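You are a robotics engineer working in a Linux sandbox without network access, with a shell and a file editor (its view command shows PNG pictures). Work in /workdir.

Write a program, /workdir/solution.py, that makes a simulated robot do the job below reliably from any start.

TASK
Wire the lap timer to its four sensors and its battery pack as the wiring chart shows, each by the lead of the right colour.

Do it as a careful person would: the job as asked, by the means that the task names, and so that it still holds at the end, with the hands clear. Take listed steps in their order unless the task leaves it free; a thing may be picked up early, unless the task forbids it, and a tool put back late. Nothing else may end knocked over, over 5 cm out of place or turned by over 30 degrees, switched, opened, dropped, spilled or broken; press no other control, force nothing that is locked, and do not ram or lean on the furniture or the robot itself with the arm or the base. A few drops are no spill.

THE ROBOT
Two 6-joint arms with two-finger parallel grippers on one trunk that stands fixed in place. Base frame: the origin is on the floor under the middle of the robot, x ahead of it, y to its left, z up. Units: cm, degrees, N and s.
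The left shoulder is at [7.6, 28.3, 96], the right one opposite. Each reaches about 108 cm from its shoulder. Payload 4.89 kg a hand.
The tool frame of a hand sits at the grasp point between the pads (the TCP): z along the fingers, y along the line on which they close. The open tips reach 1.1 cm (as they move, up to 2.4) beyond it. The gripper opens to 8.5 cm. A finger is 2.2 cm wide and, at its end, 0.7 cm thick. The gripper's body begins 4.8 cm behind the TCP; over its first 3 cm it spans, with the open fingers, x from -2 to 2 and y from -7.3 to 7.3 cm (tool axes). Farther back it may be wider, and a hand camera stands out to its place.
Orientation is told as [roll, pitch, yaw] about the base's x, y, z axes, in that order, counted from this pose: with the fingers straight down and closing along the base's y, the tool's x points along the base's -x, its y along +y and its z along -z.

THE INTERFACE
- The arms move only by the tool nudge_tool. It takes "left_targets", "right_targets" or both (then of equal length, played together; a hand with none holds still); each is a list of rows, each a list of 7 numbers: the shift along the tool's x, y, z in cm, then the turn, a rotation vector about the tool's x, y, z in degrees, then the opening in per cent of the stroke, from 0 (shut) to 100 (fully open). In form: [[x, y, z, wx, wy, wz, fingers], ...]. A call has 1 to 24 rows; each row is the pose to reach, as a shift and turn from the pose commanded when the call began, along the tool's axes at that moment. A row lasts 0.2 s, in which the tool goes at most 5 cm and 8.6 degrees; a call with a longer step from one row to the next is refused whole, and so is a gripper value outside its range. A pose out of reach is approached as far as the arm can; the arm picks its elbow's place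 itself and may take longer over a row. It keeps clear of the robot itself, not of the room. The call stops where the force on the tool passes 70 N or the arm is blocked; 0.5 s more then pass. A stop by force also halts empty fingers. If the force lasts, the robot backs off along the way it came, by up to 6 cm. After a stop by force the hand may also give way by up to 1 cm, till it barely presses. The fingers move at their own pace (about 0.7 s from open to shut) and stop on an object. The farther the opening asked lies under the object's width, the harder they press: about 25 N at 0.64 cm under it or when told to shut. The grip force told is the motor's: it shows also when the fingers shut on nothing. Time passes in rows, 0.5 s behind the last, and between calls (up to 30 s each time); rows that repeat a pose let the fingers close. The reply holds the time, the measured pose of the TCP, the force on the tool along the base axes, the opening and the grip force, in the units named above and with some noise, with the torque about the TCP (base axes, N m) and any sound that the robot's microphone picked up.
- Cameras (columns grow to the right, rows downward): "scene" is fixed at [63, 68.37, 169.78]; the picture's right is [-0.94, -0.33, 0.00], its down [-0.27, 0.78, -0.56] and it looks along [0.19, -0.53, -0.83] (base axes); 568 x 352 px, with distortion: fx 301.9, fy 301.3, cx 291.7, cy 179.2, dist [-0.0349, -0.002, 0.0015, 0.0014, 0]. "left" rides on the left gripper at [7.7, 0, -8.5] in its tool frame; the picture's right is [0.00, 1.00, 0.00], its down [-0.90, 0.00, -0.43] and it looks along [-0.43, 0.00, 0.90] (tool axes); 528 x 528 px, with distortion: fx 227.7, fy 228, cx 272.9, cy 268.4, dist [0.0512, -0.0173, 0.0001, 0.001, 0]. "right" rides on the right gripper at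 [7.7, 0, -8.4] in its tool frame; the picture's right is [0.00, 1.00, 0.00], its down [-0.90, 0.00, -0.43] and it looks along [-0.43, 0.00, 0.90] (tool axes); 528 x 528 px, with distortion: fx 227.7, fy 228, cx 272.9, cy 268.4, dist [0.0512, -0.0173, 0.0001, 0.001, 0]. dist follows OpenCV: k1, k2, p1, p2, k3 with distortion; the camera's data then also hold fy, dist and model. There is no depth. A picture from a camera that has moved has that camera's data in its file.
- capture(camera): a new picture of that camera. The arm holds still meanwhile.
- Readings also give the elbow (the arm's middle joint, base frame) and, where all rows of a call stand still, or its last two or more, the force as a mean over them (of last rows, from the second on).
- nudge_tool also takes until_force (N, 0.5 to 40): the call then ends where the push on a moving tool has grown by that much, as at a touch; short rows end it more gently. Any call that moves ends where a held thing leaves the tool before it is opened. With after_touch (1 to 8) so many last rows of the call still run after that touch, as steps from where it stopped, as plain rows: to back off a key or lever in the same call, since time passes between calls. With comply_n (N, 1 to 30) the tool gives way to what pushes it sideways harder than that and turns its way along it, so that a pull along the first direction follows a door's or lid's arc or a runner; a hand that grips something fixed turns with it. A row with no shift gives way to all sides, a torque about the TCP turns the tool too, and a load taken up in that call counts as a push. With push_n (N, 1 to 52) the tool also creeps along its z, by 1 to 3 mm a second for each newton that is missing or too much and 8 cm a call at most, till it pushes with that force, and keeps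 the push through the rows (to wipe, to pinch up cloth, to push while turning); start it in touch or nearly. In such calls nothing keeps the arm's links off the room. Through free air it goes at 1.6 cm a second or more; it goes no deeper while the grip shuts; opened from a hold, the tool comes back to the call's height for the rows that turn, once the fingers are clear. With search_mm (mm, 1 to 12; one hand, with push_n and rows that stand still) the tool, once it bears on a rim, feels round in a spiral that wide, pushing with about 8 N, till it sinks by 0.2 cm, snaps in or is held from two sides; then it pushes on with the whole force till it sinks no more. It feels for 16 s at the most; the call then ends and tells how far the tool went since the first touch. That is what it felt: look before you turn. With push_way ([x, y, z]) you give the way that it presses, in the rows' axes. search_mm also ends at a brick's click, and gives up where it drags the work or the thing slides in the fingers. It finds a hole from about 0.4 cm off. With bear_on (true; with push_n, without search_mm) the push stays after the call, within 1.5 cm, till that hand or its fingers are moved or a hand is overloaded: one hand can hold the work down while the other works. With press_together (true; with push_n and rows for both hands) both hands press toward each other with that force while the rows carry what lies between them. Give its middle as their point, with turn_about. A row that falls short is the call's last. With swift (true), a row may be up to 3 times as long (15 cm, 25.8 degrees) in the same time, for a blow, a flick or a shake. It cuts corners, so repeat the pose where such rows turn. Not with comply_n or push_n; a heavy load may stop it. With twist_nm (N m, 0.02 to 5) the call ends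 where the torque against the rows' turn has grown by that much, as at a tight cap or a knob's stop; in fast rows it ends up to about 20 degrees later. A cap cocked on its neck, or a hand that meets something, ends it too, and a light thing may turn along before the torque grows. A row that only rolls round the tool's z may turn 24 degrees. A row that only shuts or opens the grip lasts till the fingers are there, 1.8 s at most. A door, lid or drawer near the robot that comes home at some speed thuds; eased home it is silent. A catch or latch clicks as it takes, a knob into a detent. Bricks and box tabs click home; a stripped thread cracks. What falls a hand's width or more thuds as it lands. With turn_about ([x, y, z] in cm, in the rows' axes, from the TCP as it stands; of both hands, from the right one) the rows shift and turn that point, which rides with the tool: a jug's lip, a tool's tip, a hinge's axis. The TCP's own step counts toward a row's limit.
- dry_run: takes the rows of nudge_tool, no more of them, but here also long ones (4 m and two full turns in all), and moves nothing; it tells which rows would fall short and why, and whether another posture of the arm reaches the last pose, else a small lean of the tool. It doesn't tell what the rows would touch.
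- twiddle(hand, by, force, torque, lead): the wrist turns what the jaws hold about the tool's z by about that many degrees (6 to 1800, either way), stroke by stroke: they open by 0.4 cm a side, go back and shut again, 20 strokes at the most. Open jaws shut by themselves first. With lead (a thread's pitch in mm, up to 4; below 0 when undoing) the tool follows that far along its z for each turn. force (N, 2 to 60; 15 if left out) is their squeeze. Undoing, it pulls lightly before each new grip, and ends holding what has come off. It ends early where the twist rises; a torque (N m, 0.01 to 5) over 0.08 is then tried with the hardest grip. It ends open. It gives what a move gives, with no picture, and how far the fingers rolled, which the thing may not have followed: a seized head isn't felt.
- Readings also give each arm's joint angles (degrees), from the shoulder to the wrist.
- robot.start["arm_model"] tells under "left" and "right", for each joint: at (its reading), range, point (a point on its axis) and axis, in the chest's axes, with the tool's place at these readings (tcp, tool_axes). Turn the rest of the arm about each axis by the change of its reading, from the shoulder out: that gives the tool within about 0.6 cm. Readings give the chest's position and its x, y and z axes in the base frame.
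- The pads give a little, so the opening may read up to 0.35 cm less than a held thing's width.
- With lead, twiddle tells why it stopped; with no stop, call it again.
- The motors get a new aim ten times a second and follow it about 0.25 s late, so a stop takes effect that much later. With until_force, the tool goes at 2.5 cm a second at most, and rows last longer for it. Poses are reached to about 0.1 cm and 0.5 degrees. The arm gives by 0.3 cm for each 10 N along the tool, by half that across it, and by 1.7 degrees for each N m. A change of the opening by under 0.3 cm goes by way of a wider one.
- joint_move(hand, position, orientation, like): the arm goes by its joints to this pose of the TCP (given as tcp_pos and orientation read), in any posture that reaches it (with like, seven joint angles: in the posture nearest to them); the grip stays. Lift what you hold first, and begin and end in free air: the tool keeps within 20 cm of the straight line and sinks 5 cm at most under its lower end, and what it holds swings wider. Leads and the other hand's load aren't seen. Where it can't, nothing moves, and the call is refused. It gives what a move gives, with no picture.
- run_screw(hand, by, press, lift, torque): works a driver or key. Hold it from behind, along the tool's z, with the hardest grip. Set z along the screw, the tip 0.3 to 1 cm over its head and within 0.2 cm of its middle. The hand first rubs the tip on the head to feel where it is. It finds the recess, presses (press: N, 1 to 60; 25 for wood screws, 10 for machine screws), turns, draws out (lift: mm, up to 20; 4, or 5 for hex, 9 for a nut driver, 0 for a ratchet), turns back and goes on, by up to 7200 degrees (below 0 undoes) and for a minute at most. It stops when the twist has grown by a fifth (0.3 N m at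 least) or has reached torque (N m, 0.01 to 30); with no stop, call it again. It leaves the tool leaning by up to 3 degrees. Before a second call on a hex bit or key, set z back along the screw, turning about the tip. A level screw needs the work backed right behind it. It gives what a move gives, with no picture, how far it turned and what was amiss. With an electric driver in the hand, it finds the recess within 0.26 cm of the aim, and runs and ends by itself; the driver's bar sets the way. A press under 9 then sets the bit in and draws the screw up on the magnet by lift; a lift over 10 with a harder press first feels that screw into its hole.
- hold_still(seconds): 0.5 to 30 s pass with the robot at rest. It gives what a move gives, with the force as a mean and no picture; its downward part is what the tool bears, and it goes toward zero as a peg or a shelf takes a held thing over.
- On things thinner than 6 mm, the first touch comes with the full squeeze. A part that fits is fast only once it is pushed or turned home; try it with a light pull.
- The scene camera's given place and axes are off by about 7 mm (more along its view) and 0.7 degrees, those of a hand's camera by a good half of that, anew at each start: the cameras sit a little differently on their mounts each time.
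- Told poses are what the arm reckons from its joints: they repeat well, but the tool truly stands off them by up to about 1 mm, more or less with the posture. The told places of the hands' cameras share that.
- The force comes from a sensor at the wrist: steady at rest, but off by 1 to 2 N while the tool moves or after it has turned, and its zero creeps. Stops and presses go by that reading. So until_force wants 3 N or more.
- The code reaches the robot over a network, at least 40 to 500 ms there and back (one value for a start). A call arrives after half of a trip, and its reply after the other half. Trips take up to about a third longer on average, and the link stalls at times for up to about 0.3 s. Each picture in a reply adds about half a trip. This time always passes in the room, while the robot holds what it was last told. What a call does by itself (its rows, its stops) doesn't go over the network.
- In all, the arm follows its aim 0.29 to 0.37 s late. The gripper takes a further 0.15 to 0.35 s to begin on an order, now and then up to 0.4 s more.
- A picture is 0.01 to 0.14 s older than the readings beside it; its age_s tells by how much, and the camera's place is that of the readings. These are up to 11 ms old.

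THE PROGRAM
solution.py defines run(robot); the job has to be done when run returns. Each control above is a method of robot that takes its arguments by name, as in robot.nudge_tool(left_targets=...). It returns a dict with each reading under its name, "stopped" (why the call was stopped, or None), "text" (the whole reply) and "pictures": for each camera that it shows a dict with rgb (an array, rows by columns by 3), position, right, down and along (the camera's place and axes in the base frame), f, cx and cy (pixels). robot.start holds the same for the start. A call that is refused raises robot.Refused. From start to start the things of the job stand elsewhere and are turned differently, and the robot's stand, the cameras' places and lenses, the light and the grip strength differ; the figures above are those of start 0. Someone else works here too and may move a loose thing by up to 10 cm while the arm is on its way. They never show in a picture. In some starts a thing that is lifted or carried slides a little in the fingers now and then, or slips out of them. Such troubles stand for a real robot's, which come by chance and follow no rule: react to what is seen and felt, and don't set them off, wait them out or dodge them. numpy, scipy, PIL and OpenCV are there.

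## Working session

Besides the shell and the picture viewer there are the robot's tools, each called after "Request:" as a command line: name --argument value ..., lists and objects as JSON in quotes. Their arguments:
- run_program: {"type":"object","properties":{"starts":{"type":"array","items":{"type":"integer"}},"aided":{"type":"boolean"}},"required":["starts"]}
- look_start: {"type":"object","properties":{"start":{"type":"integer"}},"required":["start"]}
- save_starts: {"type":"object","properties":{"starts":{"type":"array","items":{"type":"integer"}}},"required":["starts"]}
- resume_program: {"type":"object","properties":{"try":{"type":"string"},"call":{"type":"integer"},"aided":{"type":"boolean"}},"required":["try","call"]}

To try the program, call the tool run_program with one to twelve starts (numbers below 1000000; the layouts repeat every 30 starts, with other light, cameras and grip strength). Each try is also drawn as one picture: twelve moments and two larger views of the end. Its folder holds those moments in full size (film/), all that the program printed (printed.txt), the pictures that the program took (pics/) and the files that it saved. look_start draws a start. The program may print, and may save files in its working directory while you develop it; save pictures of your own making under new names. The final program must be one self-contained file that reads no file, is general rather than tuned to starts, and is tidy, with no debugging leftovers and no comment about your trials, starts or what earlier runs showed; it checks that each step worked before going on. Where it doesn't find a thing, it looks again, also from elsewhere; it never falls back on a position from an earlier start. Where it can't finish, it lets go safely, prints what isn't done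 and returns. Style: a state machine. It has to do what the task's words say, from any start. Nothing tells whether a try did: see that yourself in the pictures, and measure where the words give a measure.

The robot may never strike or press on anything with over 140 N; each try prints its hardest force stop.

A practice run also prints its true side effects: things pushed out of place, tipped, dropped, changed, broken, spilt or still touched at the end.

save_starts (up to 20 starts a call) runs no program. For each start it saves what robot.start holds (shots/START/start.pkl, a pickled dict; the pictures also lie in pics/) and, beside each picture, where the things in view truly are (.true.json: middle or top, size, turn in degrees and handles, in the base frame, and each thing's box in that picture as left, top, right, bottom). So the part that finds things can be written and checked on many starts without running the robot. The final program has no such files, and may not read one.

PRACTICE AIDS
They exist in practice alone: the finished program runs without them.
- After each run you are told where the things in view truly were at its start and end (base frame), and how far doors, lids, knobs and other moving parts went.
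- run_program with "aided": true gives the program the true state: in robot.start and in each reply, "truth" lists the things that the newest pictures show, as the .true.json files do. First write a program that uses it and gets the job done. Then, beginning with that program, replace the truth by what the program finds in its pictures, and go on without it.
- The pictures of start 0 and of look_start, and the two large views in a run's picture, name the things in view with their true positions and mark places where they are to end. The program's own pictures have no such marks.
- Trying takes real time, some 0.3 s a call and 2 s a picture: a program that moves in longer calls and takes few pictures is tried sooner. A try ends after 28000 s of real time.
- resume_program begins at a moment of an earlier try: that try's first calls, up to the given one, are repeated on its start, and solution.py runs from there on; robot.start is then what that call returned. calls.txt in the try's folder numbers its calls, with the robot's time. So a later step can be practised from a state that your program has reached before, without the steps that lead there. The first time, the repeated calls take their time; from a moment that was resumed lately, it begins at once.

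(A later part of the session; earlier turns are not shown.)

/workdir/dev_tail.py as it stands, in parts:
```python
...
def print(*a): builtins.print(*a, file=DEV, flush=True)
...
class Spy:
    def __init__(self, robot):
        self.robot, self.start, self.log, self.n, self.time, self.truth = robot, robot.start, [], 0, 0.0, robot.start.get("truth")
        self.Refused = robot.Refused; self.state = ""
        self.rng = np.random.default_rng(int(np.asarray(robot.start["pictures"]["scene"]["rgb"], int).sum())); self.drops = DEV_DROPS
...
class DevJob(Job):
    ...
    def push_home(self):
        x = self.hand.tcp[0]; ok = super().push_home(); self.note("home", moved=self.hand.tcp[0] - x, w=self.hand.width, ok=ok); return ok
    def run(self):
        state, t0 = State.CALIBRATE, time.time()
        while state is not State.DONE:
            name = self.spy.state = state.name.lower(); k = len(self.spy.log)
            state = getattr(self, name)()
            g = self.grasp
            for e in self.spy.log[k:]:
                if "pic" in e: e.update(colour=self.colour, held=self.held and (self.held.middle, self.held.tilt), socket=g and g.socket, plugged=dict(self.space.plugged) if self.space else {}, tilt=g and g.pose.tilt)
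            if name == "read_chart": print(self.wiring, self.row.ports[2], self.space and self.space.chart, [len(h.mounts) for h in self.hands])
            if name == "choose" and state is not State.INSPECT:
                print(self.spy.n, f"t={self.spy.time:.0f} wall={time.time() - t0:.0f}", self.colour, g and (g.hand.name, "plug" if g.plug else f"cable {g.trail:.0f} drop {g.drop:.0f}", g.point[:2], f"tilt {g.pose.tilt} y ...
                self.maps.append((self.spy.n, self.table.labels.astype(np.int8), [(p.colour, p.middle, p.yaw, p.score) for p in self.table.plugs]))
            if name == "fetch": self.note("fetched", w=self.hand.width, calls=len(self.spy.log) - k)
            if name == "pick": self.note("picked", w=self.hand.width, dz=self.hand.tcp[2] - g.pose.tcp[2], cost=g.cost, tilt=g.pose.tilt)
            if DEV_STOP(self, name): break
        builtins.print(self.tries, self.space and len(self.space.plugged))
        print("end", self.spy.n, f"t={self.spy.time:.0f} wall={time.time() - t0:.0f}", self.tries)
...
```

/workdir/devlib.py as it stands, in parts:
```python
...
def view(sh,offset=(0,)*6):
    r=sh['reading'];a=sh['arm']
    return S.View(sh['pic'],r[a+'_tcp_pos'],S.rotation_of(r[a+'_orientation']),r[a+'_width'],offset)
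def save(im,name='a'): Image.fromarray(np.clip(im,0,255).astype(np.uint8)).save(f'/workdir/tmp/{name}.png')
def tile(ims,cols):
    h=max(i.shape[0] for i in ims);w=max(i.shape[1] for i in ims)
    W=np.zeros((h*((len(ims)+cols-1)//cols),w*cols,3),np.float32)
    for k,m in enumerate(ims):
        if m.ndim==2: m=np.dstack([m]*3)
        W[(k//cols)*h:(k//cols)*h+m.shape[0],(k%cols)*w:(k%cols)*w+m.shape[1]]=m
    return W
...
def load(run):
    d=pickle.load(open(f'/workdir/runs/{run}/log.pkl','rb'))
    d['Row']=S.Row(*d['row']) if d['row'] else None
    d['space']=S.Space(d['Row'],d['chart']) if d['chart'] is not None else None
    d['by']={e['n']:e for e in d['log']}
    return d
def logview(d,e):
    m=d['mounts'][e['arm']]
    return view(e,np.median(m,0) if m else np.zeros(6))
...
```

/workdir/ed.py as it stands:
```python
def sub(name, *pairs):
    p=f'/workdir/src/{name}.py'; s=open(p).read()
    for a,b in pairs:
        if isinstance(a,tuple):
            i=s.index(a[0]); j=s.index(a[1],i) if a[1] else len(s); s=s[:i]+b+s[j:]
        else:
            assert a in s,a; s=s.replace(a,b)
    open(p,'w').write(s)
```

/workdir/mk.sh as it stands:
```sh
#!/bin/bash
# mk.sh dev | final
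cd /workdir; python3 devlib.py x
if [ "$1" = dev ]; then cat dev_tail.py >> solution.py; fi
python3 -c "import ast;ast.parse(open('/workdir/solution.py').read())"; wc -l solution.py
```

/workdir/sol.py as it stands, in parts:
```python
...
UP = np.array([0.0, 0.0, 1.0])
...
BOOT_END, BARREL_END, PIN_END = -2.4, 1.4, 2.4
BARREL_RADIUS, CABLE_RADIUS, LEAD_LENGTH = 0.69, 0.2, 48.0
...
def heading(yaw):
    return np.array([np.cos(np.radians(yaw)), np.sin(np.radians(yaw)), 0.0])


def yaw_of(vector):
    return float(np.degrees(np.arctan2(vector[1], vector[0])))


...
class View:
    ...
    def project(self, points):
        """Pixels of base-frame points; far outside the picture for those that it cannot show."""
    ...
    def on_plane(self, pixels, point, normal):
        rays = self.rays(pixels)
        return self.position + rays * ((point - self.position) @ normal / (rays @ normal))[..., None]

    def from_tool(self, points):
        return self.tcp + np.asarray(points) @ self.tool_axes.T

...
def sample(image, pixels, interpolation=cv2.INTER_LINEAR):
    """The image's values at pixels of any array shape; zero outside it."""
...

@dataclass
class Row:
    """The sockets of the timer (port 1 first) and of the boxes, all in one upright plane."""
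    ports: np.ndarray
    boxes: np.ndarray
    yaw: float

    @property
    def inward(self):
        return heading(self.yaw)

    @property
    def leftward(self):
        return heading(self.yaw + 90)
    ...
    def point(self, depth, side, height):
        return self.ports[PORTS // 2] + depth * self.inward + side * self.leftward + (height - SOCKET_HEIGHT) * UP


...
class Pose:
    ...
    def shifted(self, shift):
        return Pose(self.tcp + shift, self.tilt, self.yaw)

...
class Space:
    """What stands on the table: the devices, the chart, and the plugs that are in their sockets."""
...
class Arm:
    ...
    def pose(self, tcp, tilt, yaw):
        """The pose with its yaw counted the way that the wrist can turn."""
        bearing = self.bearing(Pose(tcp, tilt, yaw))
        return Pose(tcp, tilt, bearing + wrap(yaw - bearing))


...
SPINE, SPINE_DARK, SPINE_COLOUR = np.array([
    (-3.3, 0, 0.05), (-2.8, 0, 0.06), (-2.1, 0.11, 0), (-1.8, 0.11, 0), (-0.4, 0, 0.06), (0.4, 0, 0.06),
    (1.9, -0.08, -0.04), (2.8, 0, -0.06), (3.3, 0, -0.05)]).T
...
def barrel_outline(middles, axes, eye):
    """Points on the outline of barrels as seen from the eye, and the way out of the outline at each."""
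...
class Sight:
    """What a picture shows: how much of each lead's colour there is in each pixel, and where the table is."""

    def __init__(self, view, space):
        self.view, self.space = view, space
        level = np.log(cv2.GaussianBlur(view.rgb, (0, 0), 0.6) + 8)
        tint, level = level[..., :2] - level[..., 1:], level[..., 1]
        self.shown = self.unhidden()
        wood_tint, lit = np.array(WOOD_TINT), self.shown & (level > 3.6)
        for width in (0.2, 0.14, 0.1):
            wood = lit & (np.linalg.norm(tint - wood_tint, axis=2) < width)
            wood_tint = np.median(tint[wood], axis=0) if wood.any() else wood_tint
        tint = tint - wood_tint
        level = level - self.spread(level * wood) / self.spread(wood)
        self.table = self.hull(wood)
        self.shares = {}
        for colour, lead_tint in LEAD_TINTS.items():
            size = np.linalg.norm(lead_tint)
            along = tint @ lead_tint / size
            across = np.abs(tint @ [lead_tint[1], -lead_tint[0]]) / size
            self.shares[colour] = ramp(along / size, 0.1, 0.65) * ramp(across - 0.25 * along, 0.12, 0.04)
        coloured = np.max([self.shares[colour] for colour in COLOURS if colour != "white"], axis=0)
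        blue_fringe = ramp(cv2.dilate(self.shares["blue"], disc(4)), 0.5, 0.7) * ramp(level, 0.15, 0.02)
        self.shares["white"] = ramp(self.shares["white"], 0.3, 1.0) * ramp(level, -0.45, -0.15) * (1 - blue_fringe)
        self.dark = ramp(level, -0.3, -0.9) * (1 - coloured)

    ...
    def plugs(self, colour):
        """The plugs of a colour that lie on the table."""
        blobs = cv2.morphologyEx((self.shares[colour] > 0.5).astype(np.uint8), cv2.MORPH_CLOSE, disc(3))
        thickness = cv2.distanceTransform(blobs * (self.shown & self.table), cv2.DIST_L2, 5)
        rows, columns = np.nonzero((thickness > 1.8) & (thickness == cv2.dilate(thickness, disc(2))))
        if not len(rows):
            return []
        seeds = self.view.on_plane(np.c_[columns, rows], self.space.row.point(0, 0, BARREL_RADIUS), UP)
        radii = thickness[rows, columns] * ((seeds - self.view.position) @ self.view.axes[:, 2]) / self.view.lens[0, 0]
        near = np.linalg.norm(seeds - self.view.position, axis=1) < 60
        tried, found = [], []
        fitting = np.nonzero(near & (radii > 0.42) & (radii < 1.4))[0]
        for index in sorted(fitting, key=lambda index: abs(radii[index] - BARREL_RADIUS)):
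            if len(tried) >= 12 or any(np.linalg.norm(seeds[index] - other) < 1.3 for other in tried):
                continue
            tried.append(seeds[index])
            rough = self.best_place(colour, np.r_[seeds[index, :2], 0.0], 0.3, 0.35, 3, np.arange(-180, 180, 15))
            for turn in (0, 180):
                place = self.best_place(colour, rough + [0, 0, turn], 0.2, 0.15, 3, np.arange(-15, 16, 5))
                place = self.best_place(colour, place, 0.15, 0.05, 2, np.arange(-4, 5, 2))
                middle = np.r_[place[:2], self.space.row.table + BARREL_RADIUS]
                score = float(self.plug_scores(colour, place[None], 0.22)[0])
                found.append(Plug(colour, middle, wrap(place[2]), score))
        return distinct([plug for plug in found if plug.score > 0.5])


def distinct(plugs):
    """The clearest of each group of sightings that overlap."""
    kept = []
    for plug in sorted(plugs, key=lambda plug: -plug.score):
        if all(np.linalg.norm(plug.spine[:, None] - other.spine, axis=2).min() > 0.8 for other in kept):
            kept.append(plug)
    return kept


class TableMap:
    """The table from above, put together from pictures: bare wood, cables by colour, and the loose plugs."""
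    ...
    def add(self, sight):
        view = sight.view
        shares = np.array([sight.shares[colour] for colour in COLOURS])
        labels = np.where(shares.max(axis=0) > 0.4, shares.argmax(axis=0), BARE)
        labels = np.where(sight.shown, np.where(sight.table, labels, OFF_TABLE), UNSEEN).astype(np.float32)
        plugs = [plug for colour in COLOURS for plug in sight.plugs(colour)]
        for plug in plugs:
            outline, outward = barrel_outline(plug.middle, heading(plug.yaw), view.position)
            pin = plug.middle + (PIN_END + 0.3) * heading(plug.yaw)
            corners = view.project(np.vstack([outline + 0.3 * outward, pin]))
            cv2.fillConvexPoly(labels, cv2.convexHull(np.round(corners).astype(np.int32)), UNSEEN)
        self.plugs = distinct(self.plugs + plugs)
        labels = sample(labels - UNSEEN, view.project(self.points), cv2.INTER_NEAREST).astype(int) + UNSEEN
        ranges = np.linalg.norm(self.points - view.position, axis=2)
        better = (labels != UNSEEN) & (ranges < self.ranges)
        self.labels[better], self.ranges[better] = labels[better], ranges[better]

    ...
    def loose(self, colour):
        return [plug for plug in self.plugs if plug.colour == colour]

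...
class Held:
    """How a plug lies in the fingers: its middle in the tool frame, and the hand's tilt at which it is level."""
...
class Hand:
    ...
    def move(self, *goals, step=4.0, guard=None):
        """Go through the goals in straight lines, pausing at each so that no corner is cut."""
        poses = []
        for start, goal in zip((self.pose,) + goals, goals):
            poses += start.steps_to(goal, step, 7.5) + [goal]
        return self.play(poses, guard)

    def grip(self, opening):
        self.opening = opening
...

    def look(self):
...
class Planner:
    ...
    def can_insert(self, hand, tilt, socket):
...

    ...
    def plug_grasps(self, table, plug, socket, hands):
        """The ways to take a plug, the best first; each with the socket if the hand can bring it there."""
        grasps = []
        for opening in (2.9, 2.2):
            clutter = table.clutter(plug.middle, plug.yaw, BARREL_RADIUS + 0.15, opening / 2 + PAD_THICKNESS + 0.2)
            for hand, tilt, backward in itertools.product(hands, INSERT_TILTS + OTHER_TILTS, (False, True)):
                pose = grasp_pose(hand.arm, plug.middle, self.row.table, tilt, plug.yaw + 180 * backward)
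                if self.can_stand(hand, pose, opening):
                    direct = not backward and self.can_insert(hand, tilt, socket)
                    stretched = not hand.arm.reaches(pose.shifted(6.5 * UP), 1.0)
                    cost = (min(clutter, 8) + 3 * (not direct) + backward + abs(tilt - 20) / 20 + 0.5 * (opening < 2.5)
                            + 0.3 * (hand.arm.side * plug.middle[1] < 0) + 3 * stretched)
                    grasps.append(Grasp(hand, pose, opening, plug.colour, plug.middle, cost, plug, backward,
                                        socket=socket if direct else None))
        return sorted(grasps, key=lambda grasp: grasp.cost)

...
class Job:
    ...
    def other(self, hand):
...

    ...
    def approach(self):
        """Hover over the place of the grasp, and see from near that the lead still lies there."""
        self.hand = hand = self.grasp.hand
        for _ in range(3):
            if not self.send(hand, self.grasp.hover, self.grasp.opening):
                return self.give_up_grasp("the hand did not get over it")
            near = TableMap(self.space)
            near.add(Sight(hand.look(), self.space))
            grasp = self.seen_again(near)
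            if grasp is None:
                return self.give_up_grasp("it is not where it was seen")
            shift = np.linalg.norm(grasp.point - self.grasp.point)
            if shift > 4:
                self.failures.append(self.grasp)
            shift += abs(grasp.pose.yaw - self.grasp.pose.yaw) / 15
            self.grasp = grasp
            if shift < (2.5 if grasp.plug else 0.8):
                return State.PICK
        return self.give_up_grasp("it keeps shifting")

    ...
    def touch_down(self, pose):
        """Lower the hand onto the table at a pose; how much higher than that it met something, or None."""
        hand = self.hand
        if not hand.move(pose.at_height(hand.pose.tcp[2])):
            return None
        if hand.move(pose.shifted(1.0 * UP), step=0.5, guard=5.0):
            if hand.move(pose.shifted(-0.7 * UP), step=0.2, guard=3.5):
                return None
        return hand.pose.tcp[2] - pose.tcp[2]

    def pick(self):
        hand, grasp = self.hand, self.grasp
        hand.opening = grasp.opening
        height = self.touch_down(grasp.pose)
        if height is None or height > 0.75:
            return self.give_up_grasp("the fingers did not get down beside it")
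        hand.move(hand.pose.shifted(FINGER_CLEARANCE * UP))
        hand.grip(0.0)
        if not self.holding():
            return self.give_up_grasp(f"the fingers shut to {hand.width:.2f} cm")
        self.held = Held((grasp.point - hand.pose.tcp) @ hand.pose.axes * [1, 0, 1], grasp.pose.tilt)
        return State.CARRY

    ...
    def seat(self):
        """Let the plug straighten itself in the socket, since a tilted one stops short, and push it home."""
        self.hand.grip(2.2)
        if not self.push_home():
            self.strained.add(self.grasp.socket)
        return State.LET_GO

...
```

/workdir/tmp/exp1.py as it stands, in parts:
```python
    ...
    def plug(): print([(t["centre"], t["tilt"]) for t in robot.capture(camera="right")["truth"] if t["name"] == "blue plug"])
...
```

View /workdir/tmp/a.png

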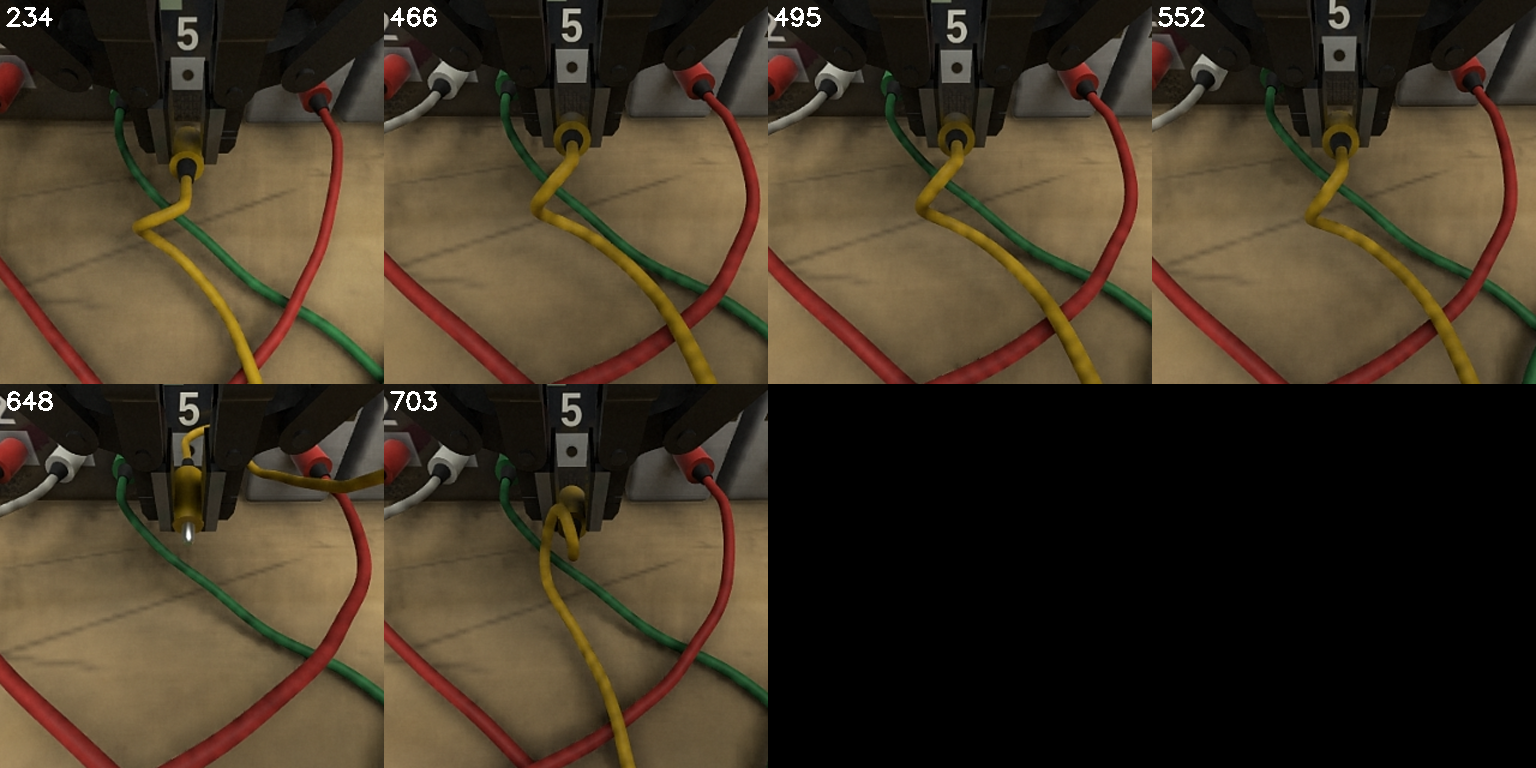

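```bash
cd /workdir; cat > t_pitch0.py <<'E'
# collect approach pictures with the truth of the nearest plug of that colour
from devlib import *
import glob,os
out=[]
for f in sorted(glob.glob('runs/*/log.pkl')):
    run=f.split('/')[1]
    if int(run[:3])<15: continue
    try: d=load(run)
    except Exception as ex: print(run,ex); continue
    if d['space'] is None: continue
    for e in d['log']:
        if 'pic' in e and e['state']=='approach' and e.get('truth'):
            v=logview(d,e); tip=v.from_tool([0,0,2.4])
            T=[t for t in e['truth'] if t['name']==e['colour']+' plug' and t['centre'][2]<77.0 and np.linalg.norm((np.array(t['centre'])-tip)[:2])<4.0]
            if len(T)==1:
                t=T[0]; flat=t['centre'][2]<74.85 and t['tilt']>84
                if not flat or np.random.rand()<0.25:
                    out.append(dict(run=run,n=e['n'],e={k:e[k] for k in('pic','reading','arm','colour','plugged')},mounts=d['mounts'],row=d['row'],chart=d['chart'],truth=t,flat=flat))
pickle.dump(out,open('tmp/pitch.pkl','wb'))
print(len(out),sum(not o['flat'] for o in out))
for o in out:
    if not o['flat']: print(o['run'],o['n'],o['e']['colour'],o['truth']['centre'][2],o['truth']['tilt'],end=' | ')
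print(out[0]['truth'])
E
python3 t_pitch0.py
```

```text
178 58
015_start24 102 blue 75.6 52 | 015_start24 112 blue 75.6 52 | 018_start13 347 blue 74.9 78 | 020_start26 526 yellow 75.0 72 | 020_start29 76 red 75.1 66 | 020_start29 137 red 44.6 7 | 020_start29 480 red 46.8 7 | 020_start29 510 red 49.2 7 | 020_start29 594 red 49.8 7 | 020_start29 626 red 50.3 7 | 020_start29 658 red 49.9 7 | 020_start29 690 red 49.6 7 | 021_start26 87 red 44.4 3 | 021_start28 119 red 44.8 2 | 021_start28 150 red 46.5 2 | 021_start28 313 yellow 45.4 2 | 021_start28 343 yellow 47.7 3 | 021_start28 372 yellow 47.8 3 | 021_start28 413 blue 74.9 77 | 021_start28 443 blue 75.2 63 | 021_start28 453 blue 75.2 63 | 021_start28 494 blue 75.3 61 | 021_start28 559 red 44.2 2 | 021_start28 623 yellow 47.8 3 | 021_start28 652 yellow 48.0 3 | 021_start28 681 yellow 47.9 3 | 021_start28 710 yellow 47.6 3 | 021_start28 739 yellow 47.7 3 | 021_start28 786 yellow 47.7 3 | 021_start28 815 yellow 47.8 3 | 021_start28 844 yellow 47.7 3 | 021_start29 118 green 43.9 3 | 021_start29 312 white 44.2 2 | 021_start29 457 green 48.8 3 | 021_start29 507 white 44.3 2 | 026_start19 82 red 75.3 62 | 026_start26 285 green 74.8 82 | 026_start28 343 yellow 74.9 80 | 026_start29 159 green 75.1 69 | 026_start29 266 blue 74.9 77 | 026_start7 403 blue 75.1 73 | 027_start10 447 green 74.9 78 | 027_start3 217 red 74.8 84 | 033_start323 218 yellow 75.0 75 | 033_start323 252 yellow 75.1 73 | 033_start323 263 yellow 75.1 73 | 033_start323 374 blue 74.8 81 | 033_start323 400 yellow 75.1 72 | 033_start323 453 yellow 75.1 69 | 033_start323 485 yellow 75.1 69 | 033_start323 538 yellow 75.1 68 | 033_start323 593 yellow 75.1 66 | 033_start323 596 yellow 75.1 66 | 033_start323 599 yellow 75.1 66 | 033_start323 628 yellow 75.1 68 | 033_start323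 631 yellow 75.1 68 | 033_start323 633 yellow 75.1 68 | 033_start324 240 yellow 74.8 83 | {'name': 'red plug', 'centre': [72.0, 29.5, 74.7], 'size': [1.4, 1.4, 4.8], 'yaw': -22.0, 'tilt': 90, 'foot_top_z': [74.0, 75.4]}
```

```bash
cd /workdir && cat > t_pitch.py <<'E'
from devlib import *
import time
np.set_printoptions(precision=2,suppress=True,linewidth=200)
D=[o for o in pickle.load(open('tmp/pitch.pkl','rb')) if o['truth']['centre'][2]>74]
from sol import *
class PS(S.Sight):
    def lying(self, places):
        turn, pitch = np.radians(places[..., 2]), np.radians(places[..., 3])
        axes = np.stack([np.cos(turn) * np.cos(pitch), np.sin(turn) * np.cos(pitch), -np.sin(pitch)], -1)
        height = np.maximum(BARREL_RADIUS * np.cos(pitch) + BARREL_END * np.sin(pitch), 0.2*np.cos(pitch)+PIN_END * np.sin(pitch))
        eye=self.view.position; flat=np.concatenate([places[..., :2], 0 * places[..., 2:3] + self.space.row.table + BARREL_RADIUS], -1)
        return flat+(eye-flat)*((height-BARREL_RADIUS)/(eye[2]-flat[...,2]))[...,None], axes
    def plug_scores(self, colour, places, gap):
        middles, axes = self.lying(places)
        outline, outward = barrel_outline(middles, axes, self.view.position)
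        inner, outer = self.view.project(outline - gap * outward), self.view.project(outline + gap * outward)
        spine = self.view.project(middles[..., None, :] + SPINE[:, None] * axes[..., None, :])
        share, dark = self.shares[colour] * self.shown, self.dark * self.shown
        edges = (sample(share, inner) - sample(share, outer)).mean(axis=-1)
        return 0.55 * edges + sample(dark, spine) @ SPINE_DARK + sample(share, spine) @ SPINE_COLOUR
    def best_place(self, colour, place, gap, step, count, turns, pitches=(0,)):
        shifts = step * np.arange(-count, count + 1)
        places = place + np.stack(np.meshgrid(shifts, shifts, turns, pitches), -1).reshape(-1, 4)
        places=places[places[:,3]>=0]
        return places[self.plug_scores(colour, places, gap).argmax()]
res=[]
for o in D:
    row=S.Row(*o['row']); sp=S.Space(row,o['chart']); m=o['mounts'][o['e']['arm']]
    v=view(o['e'],np.median(m,0)); c=o['e']['colour']; tc=np.array(o['truth']['centre'])
    s0=S.Sight(v,sp); ps=[p for p in s0.plugs(c) if np.linalg.norm(p.middle-tc)<3.5]
    s=PS.__new__(PS); s.__dict__=s0.__dict__
    seed=v.on_plane(v.project(tc),row.point(0,0,BARREL_RADIUS),UP)
    out=[]
    for pitch in range(0,41,5):
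        r=s.best_place(c,np.r_[seed[:2],0,pitch],0.3,0.35,3,np.arange(-180,180,15))
        best=None
        for turn in (0,180):
            p=s.best_place(c,r+[0,0,turn,0],0.2,0.15,3,np.arange(-15,16,5))
            p=s.best_place(c,p,0.15,0.05,2,np.arange(-4,5,2))
            sc=float(s.plug_scores(c,p[None],0.22)[0]); sc2=float(s.plug_scores(c,p[None],0.12)[0])
            if best is None or sc>best[0]: best=(sc,sc2,np.linalg.norm((s.lying(p)[0]-tc)[:2]),p[2])
        out.append(best)
    out=np.array(out); res.append((90-o['truth']['tilt'],out,np.linalg.norm((ps[0].middle-tc)[:2]) if ps else np.nan))
    if not o['flat']: print(o['run'][:3],o['n'],c[:3],90-o['truth']['tilt'],'old %.2f'%res[-1][2],out[:,1],'best',5*out[:,1].argmax(),'err %.2f'%out[out[:,1].argmax(),2])
pickle.dump(res,open('tmp/pitchres.pkl','wb'))
F=[r for r in res if r[0]<5]
for col in (0,1):
  for pen in (0,0.001,0.002,0.003):
    f=lambda r:(r[1][:,col]-pen*5*np.arange(9)).argmax()
    print(col,pen,'flat picks',np.bincount([f(r) for r in F],minlength=9),'pitched err',np.percentile([r[1][f(r),2] for r in res if r[0]>=12],[50,75,90,100]),'dp',np.percentile([5*f(r)-r[0] for r in res if r[0]>=12],[0,25,50,75,100]))
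E
python3 t_pitch.py
```

```text
015 102 blu 38 old nan [0.39 0.4  0.4  0.42 0.48 0.46 0.51 0.5  0.5 ] best 30 err 0.51
015 112 blu 38 old 1.85 [0.43 0.47 0.48 0.46 0.52 0.62 0.63 0.5  0.61] best 30 err 0.60
018 347 blu 12 old 0.63 [0.55 0.6  0.61 0.69 0.65 0.54 0.49 0.45 0.43] best 15 err 0.09
020 526 yel 18 old 1.48 [0.54 0.55 0.55 0.55 0.62 0.52 0.47 0.43 0.43] best 20 err 0.04
020 76 red 24 old 0.71 [0.49 0.49 0.52 0.58 0.6  0.66 0.69 0.63 0.61] best 30 err 0.36
021 413 blu 13 old 0.51 [0.6  0.63 0.63 0.68 0.67 0.57 0.46 0.44 0.43] best 15 err 0.25
021 443 blu 27 old 0.67 [0.38 0.47 0.49 0.51 0.53 0.56 0.61 0.61 0.57] best 35 err 0.58
021 453 blu 27 old 0.52 [0.48 0.48 0.5  0.52 0.57 0.59 0.66 0.63 0.57] best 30 err 0.30
021 494 blu 29 old 0.75 [0.44 0.42 0.43 0.45 0.48 0.52 0.56 0.59 0.55] best 35 err 0.47
026 82 red 28 old 0.97 [0.45 0.47 0.48 0.47 0.53 0.57 0.62 0.65 0.61] best 35 err 0.26
026 285 gre 8 old 0.49 [0.64 0.61 0.68 0.66 0.55 0.44 0.39 0.38 0.37] best 10 err 0.03
026 343 yel 10 old 0.41 [0.65 0.66 0.69 0.72 0.64 0.54 0.43 0.44 0.43] best 15 err 0.25
026 159 gre 21 old 0.93 [0.58 0.56 0.59 0.61 0.63 0.67 0.61 0.51 0.38] best 25 err 0.19
026 266 blu 13 old 0.51 [0.58 0.61 0.69 0.75 0.68 0.58 0.59 0.45 0.51] best 15 err 0.04
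026 403 blu 17 old 0.50 [0.55 0.57 0.57 0.66 0.66 0.58 0.53 0.48 0.47] best 15 err 0.09
027 447 gre 12 old 0.27 [0.6  0.62 0.61 0.69 0.67 0.56 0.44 0.43 0.46] best 15 err 0.23
027 217 red 6 old 0.25 [0.71 0.82 0.84 0.74 0.61 0.45 0.48 0.44 0.43] best 10 err 0.24
033 218 yel 15 old 0.51 [0.62 0.64 0.63 0.73 0.71 0.62 0.55 0.39 0.45] best 15 err 0.05
033 252 yel 17 old nan [0.41 0.44 0.45 0.54 0.62 0.57 0.49 0.6  0.58] best 20 err 0.06
033 263 yel 17 old nan [0.46 0.45 0.46 0.51 0.55 0.51 0.56 0.47 0.41] best 30 err 0.69
033 374 blu 9 old 0.30 [0.6  0.66 0.74 0.73 0.6  0.56 0.47 0.48 0.46] best 10 err 0.10
033 400 yel 18 old nan [0.41 0.45 0.47 0.54 0.62 0.63 0.55 0.61 0.56] best 25 err 0.27
033 453 yel 21 old 1.45 [0.53 0.51 0.52 0.53 0.6  0.63 0.56 0.4  0.44] best 25 err 0.04
033 485 yel 21 old 1.39 [0.48 0.5  0.51 0.55 0.58 0.62 0.6  0.52 0.52] best 25 err 0.12
033 538 yel 22 old 1.42 [0.53 0.51 0.52 0.57 0.62 0.63 0.62 0.5  0.39] best 25 err 0.05
033 593 yel 24 old 2.39 [0.43 0.46 0.48 0.47 0.48 0.53 0.54 0.52 0.46] best 30 err 0.34
033 596 yel 24 old 0.54 [0.57 0.63 0.69 0.75 0.76 0.74 0.76 0.78 0.73] best 35 err 0.37
033 599 yel 24 old 1.28 [0.42 0.41 0.42 0.46 0.51 0.56 0.58 0.54 0.53] best 30 err 0.35
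033 628 yel 22 old 2.58 [0.53 0.54 0.44 0.46 0.54 0.53 0.52 0.55 0.48] best 35 err 0.87
033 631 yel 22 old 0.36 [0.63 0.65 0.74 0.78 0.78 0.78 0.8  0.83 0.74] best 35 err 0.33
033 633 yel 22 old 0.37 [0.48 0.5  0.54 0.58 0.59 0.59 0.61 0.61 0.61] best 40 err 0.67
033 240 yel 7 old 0.44 [0.61 0.61 0.64 0.61 0.55 0.45 0.41 0.37 0.38] best 10 err 0.08
0 0 flat picks [59 37 23  1  0  0  0  0  0] pitched err [0.25 0.33 0.4  0.6 ] dp [-8.  2.  3.  6. 18.]
0 0.001 flat picks [72 34 14  0  0  0  0  0  0] pitched err [0.23 0.3  0.4  0.6 ] dp [-8.  1.  3.  4.  7.]
0 0.002 flat picks [87 26  7  0  0  0  0  0  0] pitched err [0.19 0.29 0.4  0.6 ] dp [-8.   0.5  3.   4.   7. ]
0 0.003 flat picks [100  16   4   0   0   0   0   0   0] pitched err [0.23 0.36 0.55 1.37] dp [-17.  -2.   2.   3.   6.]
1 0 flat picks [42 53 23  2  0  0  0  0  0] pitched err [0.27 0.42 0.63 0.87] dp [-8.   2.5  4.   7.  18. ]
1 0.001 flat picks [48 53 17  2  0  0  0  0  0] pitched err [0.26 0.36 0.54 1.46] dp [-17.   2.   3.   6.  13.]
1 0.002 flat picks [59 48 11  2  0  0  0  0  0] pitched err [0.23 0.32 0.49 1.46] dp [-17.    0.5   3.    4.   13. ]
1 0.003 flat picks [73 38  8  1  0  0  0  0  0] pitched err [0.19 0.33 0.59 1.46] dp [-18.   -1.    3.    3.5   7. ]
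```

```bash
cd /workdir && python3 - <<'E'
from ed import sub
sub('f_leads',
("""

@dataclass
class Plug:
    colour: str
    middle: np.ndarray
    yaw: float
    score: float

    @property
    def spine(self):
        return self.middle + np.outer((-1.8, -0.9, 0, 0.9, 1.8), heading(self.yaw))
""",'''# How steeply a plug may stand on its pin where its cable holds up its tail; only a near picture tells.
PITCHES = (0, 15, 20, 25, 30, 35, 40)


@dataclass
class Plug:
    colour: str
    middle: np.ndarray
    axis: np.ndarray
    pitch: int
    score: float

    @property
    def yaw(self):
        return yaw_of(self.axis)

    @property
    def spine(self):
        return self.middle + np.outer((-1.8, -0.9, 0, 0.9, 1.8), self.axis)
'''),
("""    def __init__(self, view, space):
        self.view, self.space = view, space
        level""","""    def __init__(self, view, space, pitches=(0,)):
        self.view, self.space, self.pitches = view, space, pitches
        level"""),
(("""    def plug_scores(self, colour, places, gap):""","""        outline, outward = barrel_outline(middles, axes, self.view.position)"""),
'''    def lying(self, places, pitch):
        """Middles and axes of plugs with a pitch that are seen where flat ones at these places (x, y, yaw) would be."""
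        turn, sine, cosine = np.radians(places[..., 2]), np.sin(np.radians(pitch)), np.cos(np.radians(pitch))
        axes = np.stack([cosine * np.cos(turn), cosine * np.sin(turn), 0 * turn - sine], -1)
        flat = np.concatenate([places[..., :2], 0 * places[..., 2:] + self.space.row.table + BARREL_RADIUS], -1)
        rise = max(BARREL_RADIUS * cosine + BARREL_END * sine, 0.2 * cosine + PIN_END * sine) - BARREL_RADIUS
        back = self.view.position - flat
        return flat + rise * back / back[..., 2:], axes

    def plug_scores(self, colour, places, pitch, gap):
        """How much the picture looks as if a plug lay on the table at these places."""
        middles, axes = self.lying(places, pitch)
'''),
("""        return 0.55 * edges + sample(dark, spine) @ SPINE_DARK + sample(share, spine) @ SPINE_COLOUR

    def best_place(self, colour, place, gap, step, count, turns):
""","""        return 0.55 * edges + sample(dark, spine) @ SPINE_DARK + sample(share, spine) @ SPINE_COLOUR - 0.002 * pitch

    def best_place(self, colour, place, pitch, gap, step, count, turns):
"""),
("""        return places[self.plug_scores(colour, places, gap).argmax()]
""",'''        return places[self.plug_scores(colour, places, pitch, gap).argmax()]

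    def fitted_plugs(self, colour, seed):
        """The plugs that best fit a patch of colour: for each pitch, pointing one way and the other."""
        for pitch in self.pitches:
            rough = self.best_place(colour, np.r_[seed[:2], 0.0], pitch, 0.3, 0.35, 3, np.arange(-180, 180, 15))
            for turn in (0, 180):
                place = self.best_place(colour, rough + [0, 0, turn], pitch, 0.2, 0.15, 3, np.arange(-15, 16, 5))
                place = self.best_place(colour, place, pitch, 0.15, 0.05, 2, np.arange(-4, 5, 2))
                score = float(self.plug_scores(colour, place[None], pitch, 0.22)[0])
                yield Plug(colour, *self.lying(place, pitch), pitch, score)
'''),
(("""            rough = self.best_place(colour, np.r_[seeds[index, :2], 0.0]""","""        return distinct([plug for plug in found"""),
"""            found.append(max(self.fitted_plugs(colour, seeds[index]), key=lambda plug: plug.score))
"""),
("""        if all(np.linalg.norm(plug.spine[:, None] - other.spine, axis=2).min() > 0.8 for other in kept):""",
"""        if all(np.linalg.norm((plug.spine[:, None] - other.spine)[..., :2], axis=2).min() > 0.8 for other in kept):"""),
("""barrel_outline(plug.middle, heading(plug.yaw), view.position)
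            pin = plug.middle + (PIN_END + 0.3) * heading(plug.yaw)""","""barrel_outline(plug.middle, plug.axis, view.position)
            pin = plug.middle + (PIN_END + 0.3) * plug.axis"""))
sub('h_plan',("""                    direct = not backward and self.can_insert(hand, tilt, socket)
""","""                    direct = not backward and self.can_insert(hand, tilt + plug.pitch, socket)
"""),
("""                    cost = (min(clutter, 8) + 3 * (not direct) + backward + abs(tilt - 20) / 20 + 0.5 * (opening < 2.5)
                            + 0.3 * (hand.arm.side * plug.middle[1] < 0) + 3 * stretched)
""","""                    cost = (min(clutter, 8) + 3 * (not direct) + backward + abs(tilt + plug.pitch - 20) / 20
                            + 0.5 * (opening < 2.5) + 0.3 * (hand.arm.side * plug.middle[1] < 0) + 3 * stretched)
"""))
sub('i_job',("near.add(Sight(hand.look(), self.space))","near.add(Sight(hand.look(), self.space, PITCHES))"),
("""        self.held = Held((grasp.point - hand.pose.tcp) @ hand.pose.axes * [1, 0, 1], grasp.pose.tilt)
""","""        if grasp.plug:
            middle = (grasp.point - hand.pose.tcp) @ hand.pose.axes * [1, 0, 1]
            self.held = Held(middle, grasp.pose.tilt + grasp.plug.pitch)
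"""),
("""        self.hand.grip(2.2)
        if not self.push_home():
""","""        hand = self.hand
        hand.grip(2.2)
        hand.move(hand.pose.shifted(-0.3 * self.row.inward))
        if not self.push_home():
"""))
E
sed -i 's/\[(p.colour, p.middle, p.yaw, p.score) for p in self.table.plugs\]/[(p.colour, p.middle, p.axis, p.pitch, p.score) for p in self.table.plugs]/; s/cost=g.cost, tilt=g.pose.tilt)/cost=g.cost, tilt=g.pose.tilt, pitch=g.plug.pitch if g.plug else 0)/' dev_tail.py
cat > t_pitch2.py <<'E'
from devlib import *
import time
np.set_printoptions(precision=2,suppress=True,linewidth=200)
D=[o for o in pickle.load(open('tmp/pitch.pkl','rb')) if o['truth']['centre'][2]>74]
logs={}; flat=[]; t0=time.time(); fp={0:0,1:0}
for o in D:
    if o['run'] not in logs: logs={o['run']:load(o['run'])}
    e=logs[o['run']]['by'][o['n']]
    row=S.Row(*o['row']); sp=S.Space(row,o['chart']); sp.plugged=o['e']['plugged']; m=o['mounts'][o['e']['arm']]
    v=view(o['e'],np.median(m,0)); c=o['e']['colour']; tc=np.array(o['truth']['centre'])
    for k,P in enumerate(((0,),S.PITCHES)):
        t=S.TableMap(sp); t.add(S.Sight(v,sp,P))
        for p in t.plugs:
            if not any(x['name']==p.colour+' plug' and np.linalg.norm(np.array(x['centre'])-p.middle)<3 for x in e['truth']):
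                fp[k]+=1; print('false',k,o['run'],o['n'],p.colour,c,p.middle,p.pitch,round(p.score,2))
    p=min(t.loose(c),key=lambda p:np.linalg.norm(p.middle-tc),default=None)
    r=(np.nan,np.nan,np.nan) if p is None else (p.pitch,np.linalg.norm((p.middle-tc)[:2]),p.score)
    if o['flat']: flat.append(r)
    else: print(f"{90-o['truth']['tilt']}:{r[0]}/{r[1]:.1f}/{r[2]:.2f}",end='  ')
flat=np.array(flat); print('\nflat',len(flat),'missed',np.isnan(flat[:,0]).sum(),'pitched',flat[flat[:,0]>0],'err',np.nanpercentile(flat[:,1],[50,90,100]),fp,(time.time()-t0)/len(D))
E
python3 t_pitch2.py
```

```text
false 1 015_start23 59 white green [105.78  35.29  75.16] 20 0.55
38:30/0.6/0.58  38:30/0.6/0.66  12:15/0.1/0.76  18:20/0.1/0.68  24:30/0.4/0.72  13:15/0.2/0.76  27:30/0.3/0.64  27:30/0.3/0.68  29:35/0.5/0.61  28:30/0.1/0.69  8:15/0.0/0.76  10:15/0.3/0.80  21:20/0.1/0.73  false 1 026_start29 193 red green [ 79.2  -15.84  75.42] 30 0.6
13:15/0.0/0.79  17:15/0.1/0.71  12:15/0.2/0.77  false 1 027_start10 536 red red [75.21 46.57 75.05] 15 0.57
false 1 027_start10 536 red red [77.84 41.53 75.24] 25 0.55
false 0 027_start16 461 red red [72.9  38.64 74.68] 0 0.51
false 0 027_start16 461 blue red [68.09 11.36 74.68] 0 0.5
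false 1 027_start16 461 blue red [68.01 12.23 75.02] 15 0.55
false 1 027_start16 461 red red [72.9  38.64 74.68] 0 0.51
false 0 027_start3 217 white red [107.17  67.11  74.61] 0 0.5
false 1 027_start3 217 white red [107.17  67.11  74.61] 0 0.5
6:0/0.2/0.83  false 1 033_start323 133 white red [104.8   34.89  75.21] 25 0.54
15:15/0.1/0.75  17:nan/nan/nan  17:nan/nan/nan  9:15/0.2/0.76  18:nan/nan/nan  21:25/0.0/0.68  21:25/0.1/0.68  22:25/0.0/0.69  24:0/2.4/0.68  24:15/0.2/0.80  24:30/0.3/0.60  22:0/2.6/0.63  22:15/0.2/0.88  22:20/0.3/0.69  false 0 033_start324 112 red blue [ 76.66 -20.8   74.59] 0 0.59
false 1 033_start324 112 red blue [ 76.66 -20.8   74.59] 0 0.59
7:0/0.4/0.73  
flat 120 missed 0 pitched [[15.    0.19  0.78]] err [0.09 0.21 3.83] {0: 4, 1: 9} 1.0136186966770573
```

```bash
cd /workdir && python3 - <<'E'
from devlib import *
np.set_printoptions(precision=2,suppress=True,linewidth=200)
d=load('033_start323'); ims=[]
for n in (252,400,593,596,599,628):
    e=d['by'][n]; v=logview(d,e); sp=d['space']; sp.plugged=e['plugged']
    s=S.Sight(v,sp,S.PITCHES); ps=s.plugs('yellow')
    T=[t for t in e['truth'] if t['name']=='yellow plug' and t['centre'][2]<77][0]
    im=v.rgb.copy(); c=v.project(np.array(T['centre'])).astype(int)
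    im=np.clip(im*1.3,0,255); im=cv2.resize(im,None,fx=2,fy=2,interpolation=cv2.INTER_CUBIC)
    for p in ps:
        o,_=S.barrel_outline(p.middle,p.axis,v.position)
        for q in v.project(np.vstack([o,p.middle+2.4*p.axis])): cv2.circle(im,tuple((2*q+0.5).astype(int)),1,(255,0,255),-1)
    im=cv2.copyMakeBorder(im,200,200,200,200,cv2.BORDER_CONSTANT); x,y=2*c+200
    im=np.ascontiguousarray(im[y-170:y+170,x-170:x+170]); cv2.putText(im,str(n),(5,20),0,0.7,(255,255,255),2); ims.append(im)
    print(n,T['centre'],[(p.middle,round(p.yaw),p.pitch,round(p.score,2)) for p in ps])
save(tile(ims,3))
E
```

```text
252 [72.7, -19.7, 75.1] []
400 [72.7, -19.7, 75.1] []
593 [81.0, -49.9, 75.1] [(array([ 78.71, -50.57,  74.69]), -156, 0, 0.68)]
596 [81.0, -49.9, 75.1] [(array([ 80.9 , -50.1 ,  75.03]), 37, 15, 0.8)]
599 [81.0, -49.9, 75.1] [(array([ 80.74, -50.1 ,  75.37]), 36, 30, 0.6)]
628 [73.9, -48.9, 75.1] [(array([ 71.43, -49.62,  74.69]), -162, 0, 0.63)]
```

View /workdir/tmp/a.png

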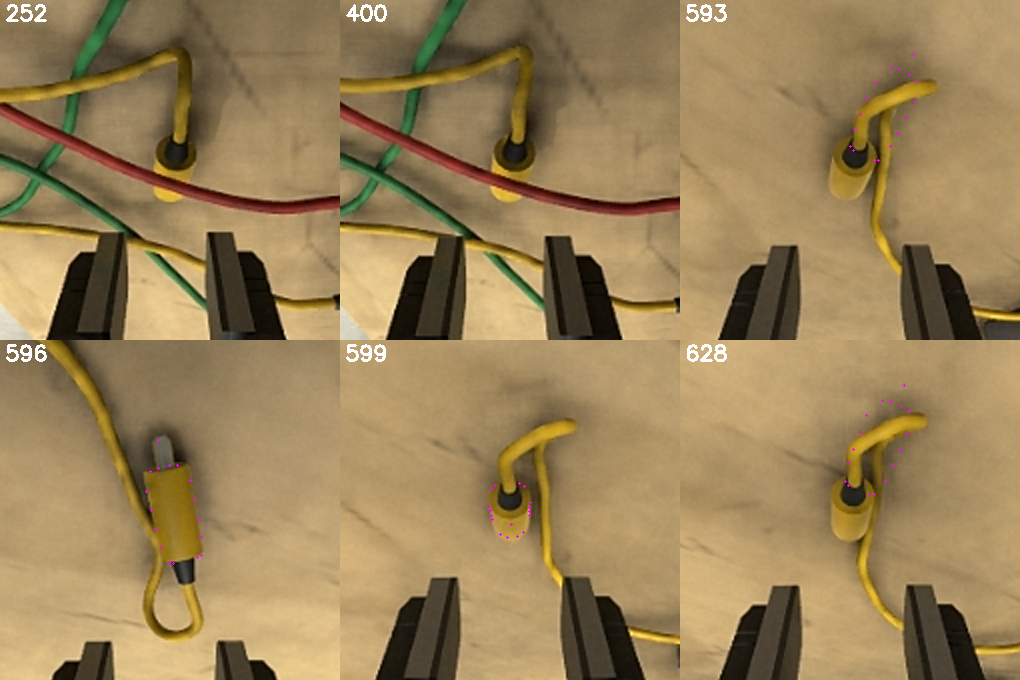

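```bash
cd /workdir && sed -i 's/^DEV_DROPS, DEV_EDGE, DEV_PULL, DEV_TUGS = .*/DEV_DROPS, DEV_EDGE, DEV_PULL, DEV_TUGS = 2, (), (), 4/' dev_tail.py && python3 - <<'E'
from ed import sub
sub('i_job',("TRIES_PER_LEAD, PUSHES, INSPECTIONS = 20, 4, 4","TRIES_PER_LEAD, PUSHES, INSPECTIONS = 25, 4, 4"))
E
./mk.sh dev; awk 'length>120{print FILENAME": "FNR": "length}' src/*.py
```

```text
1760 solution.py
```

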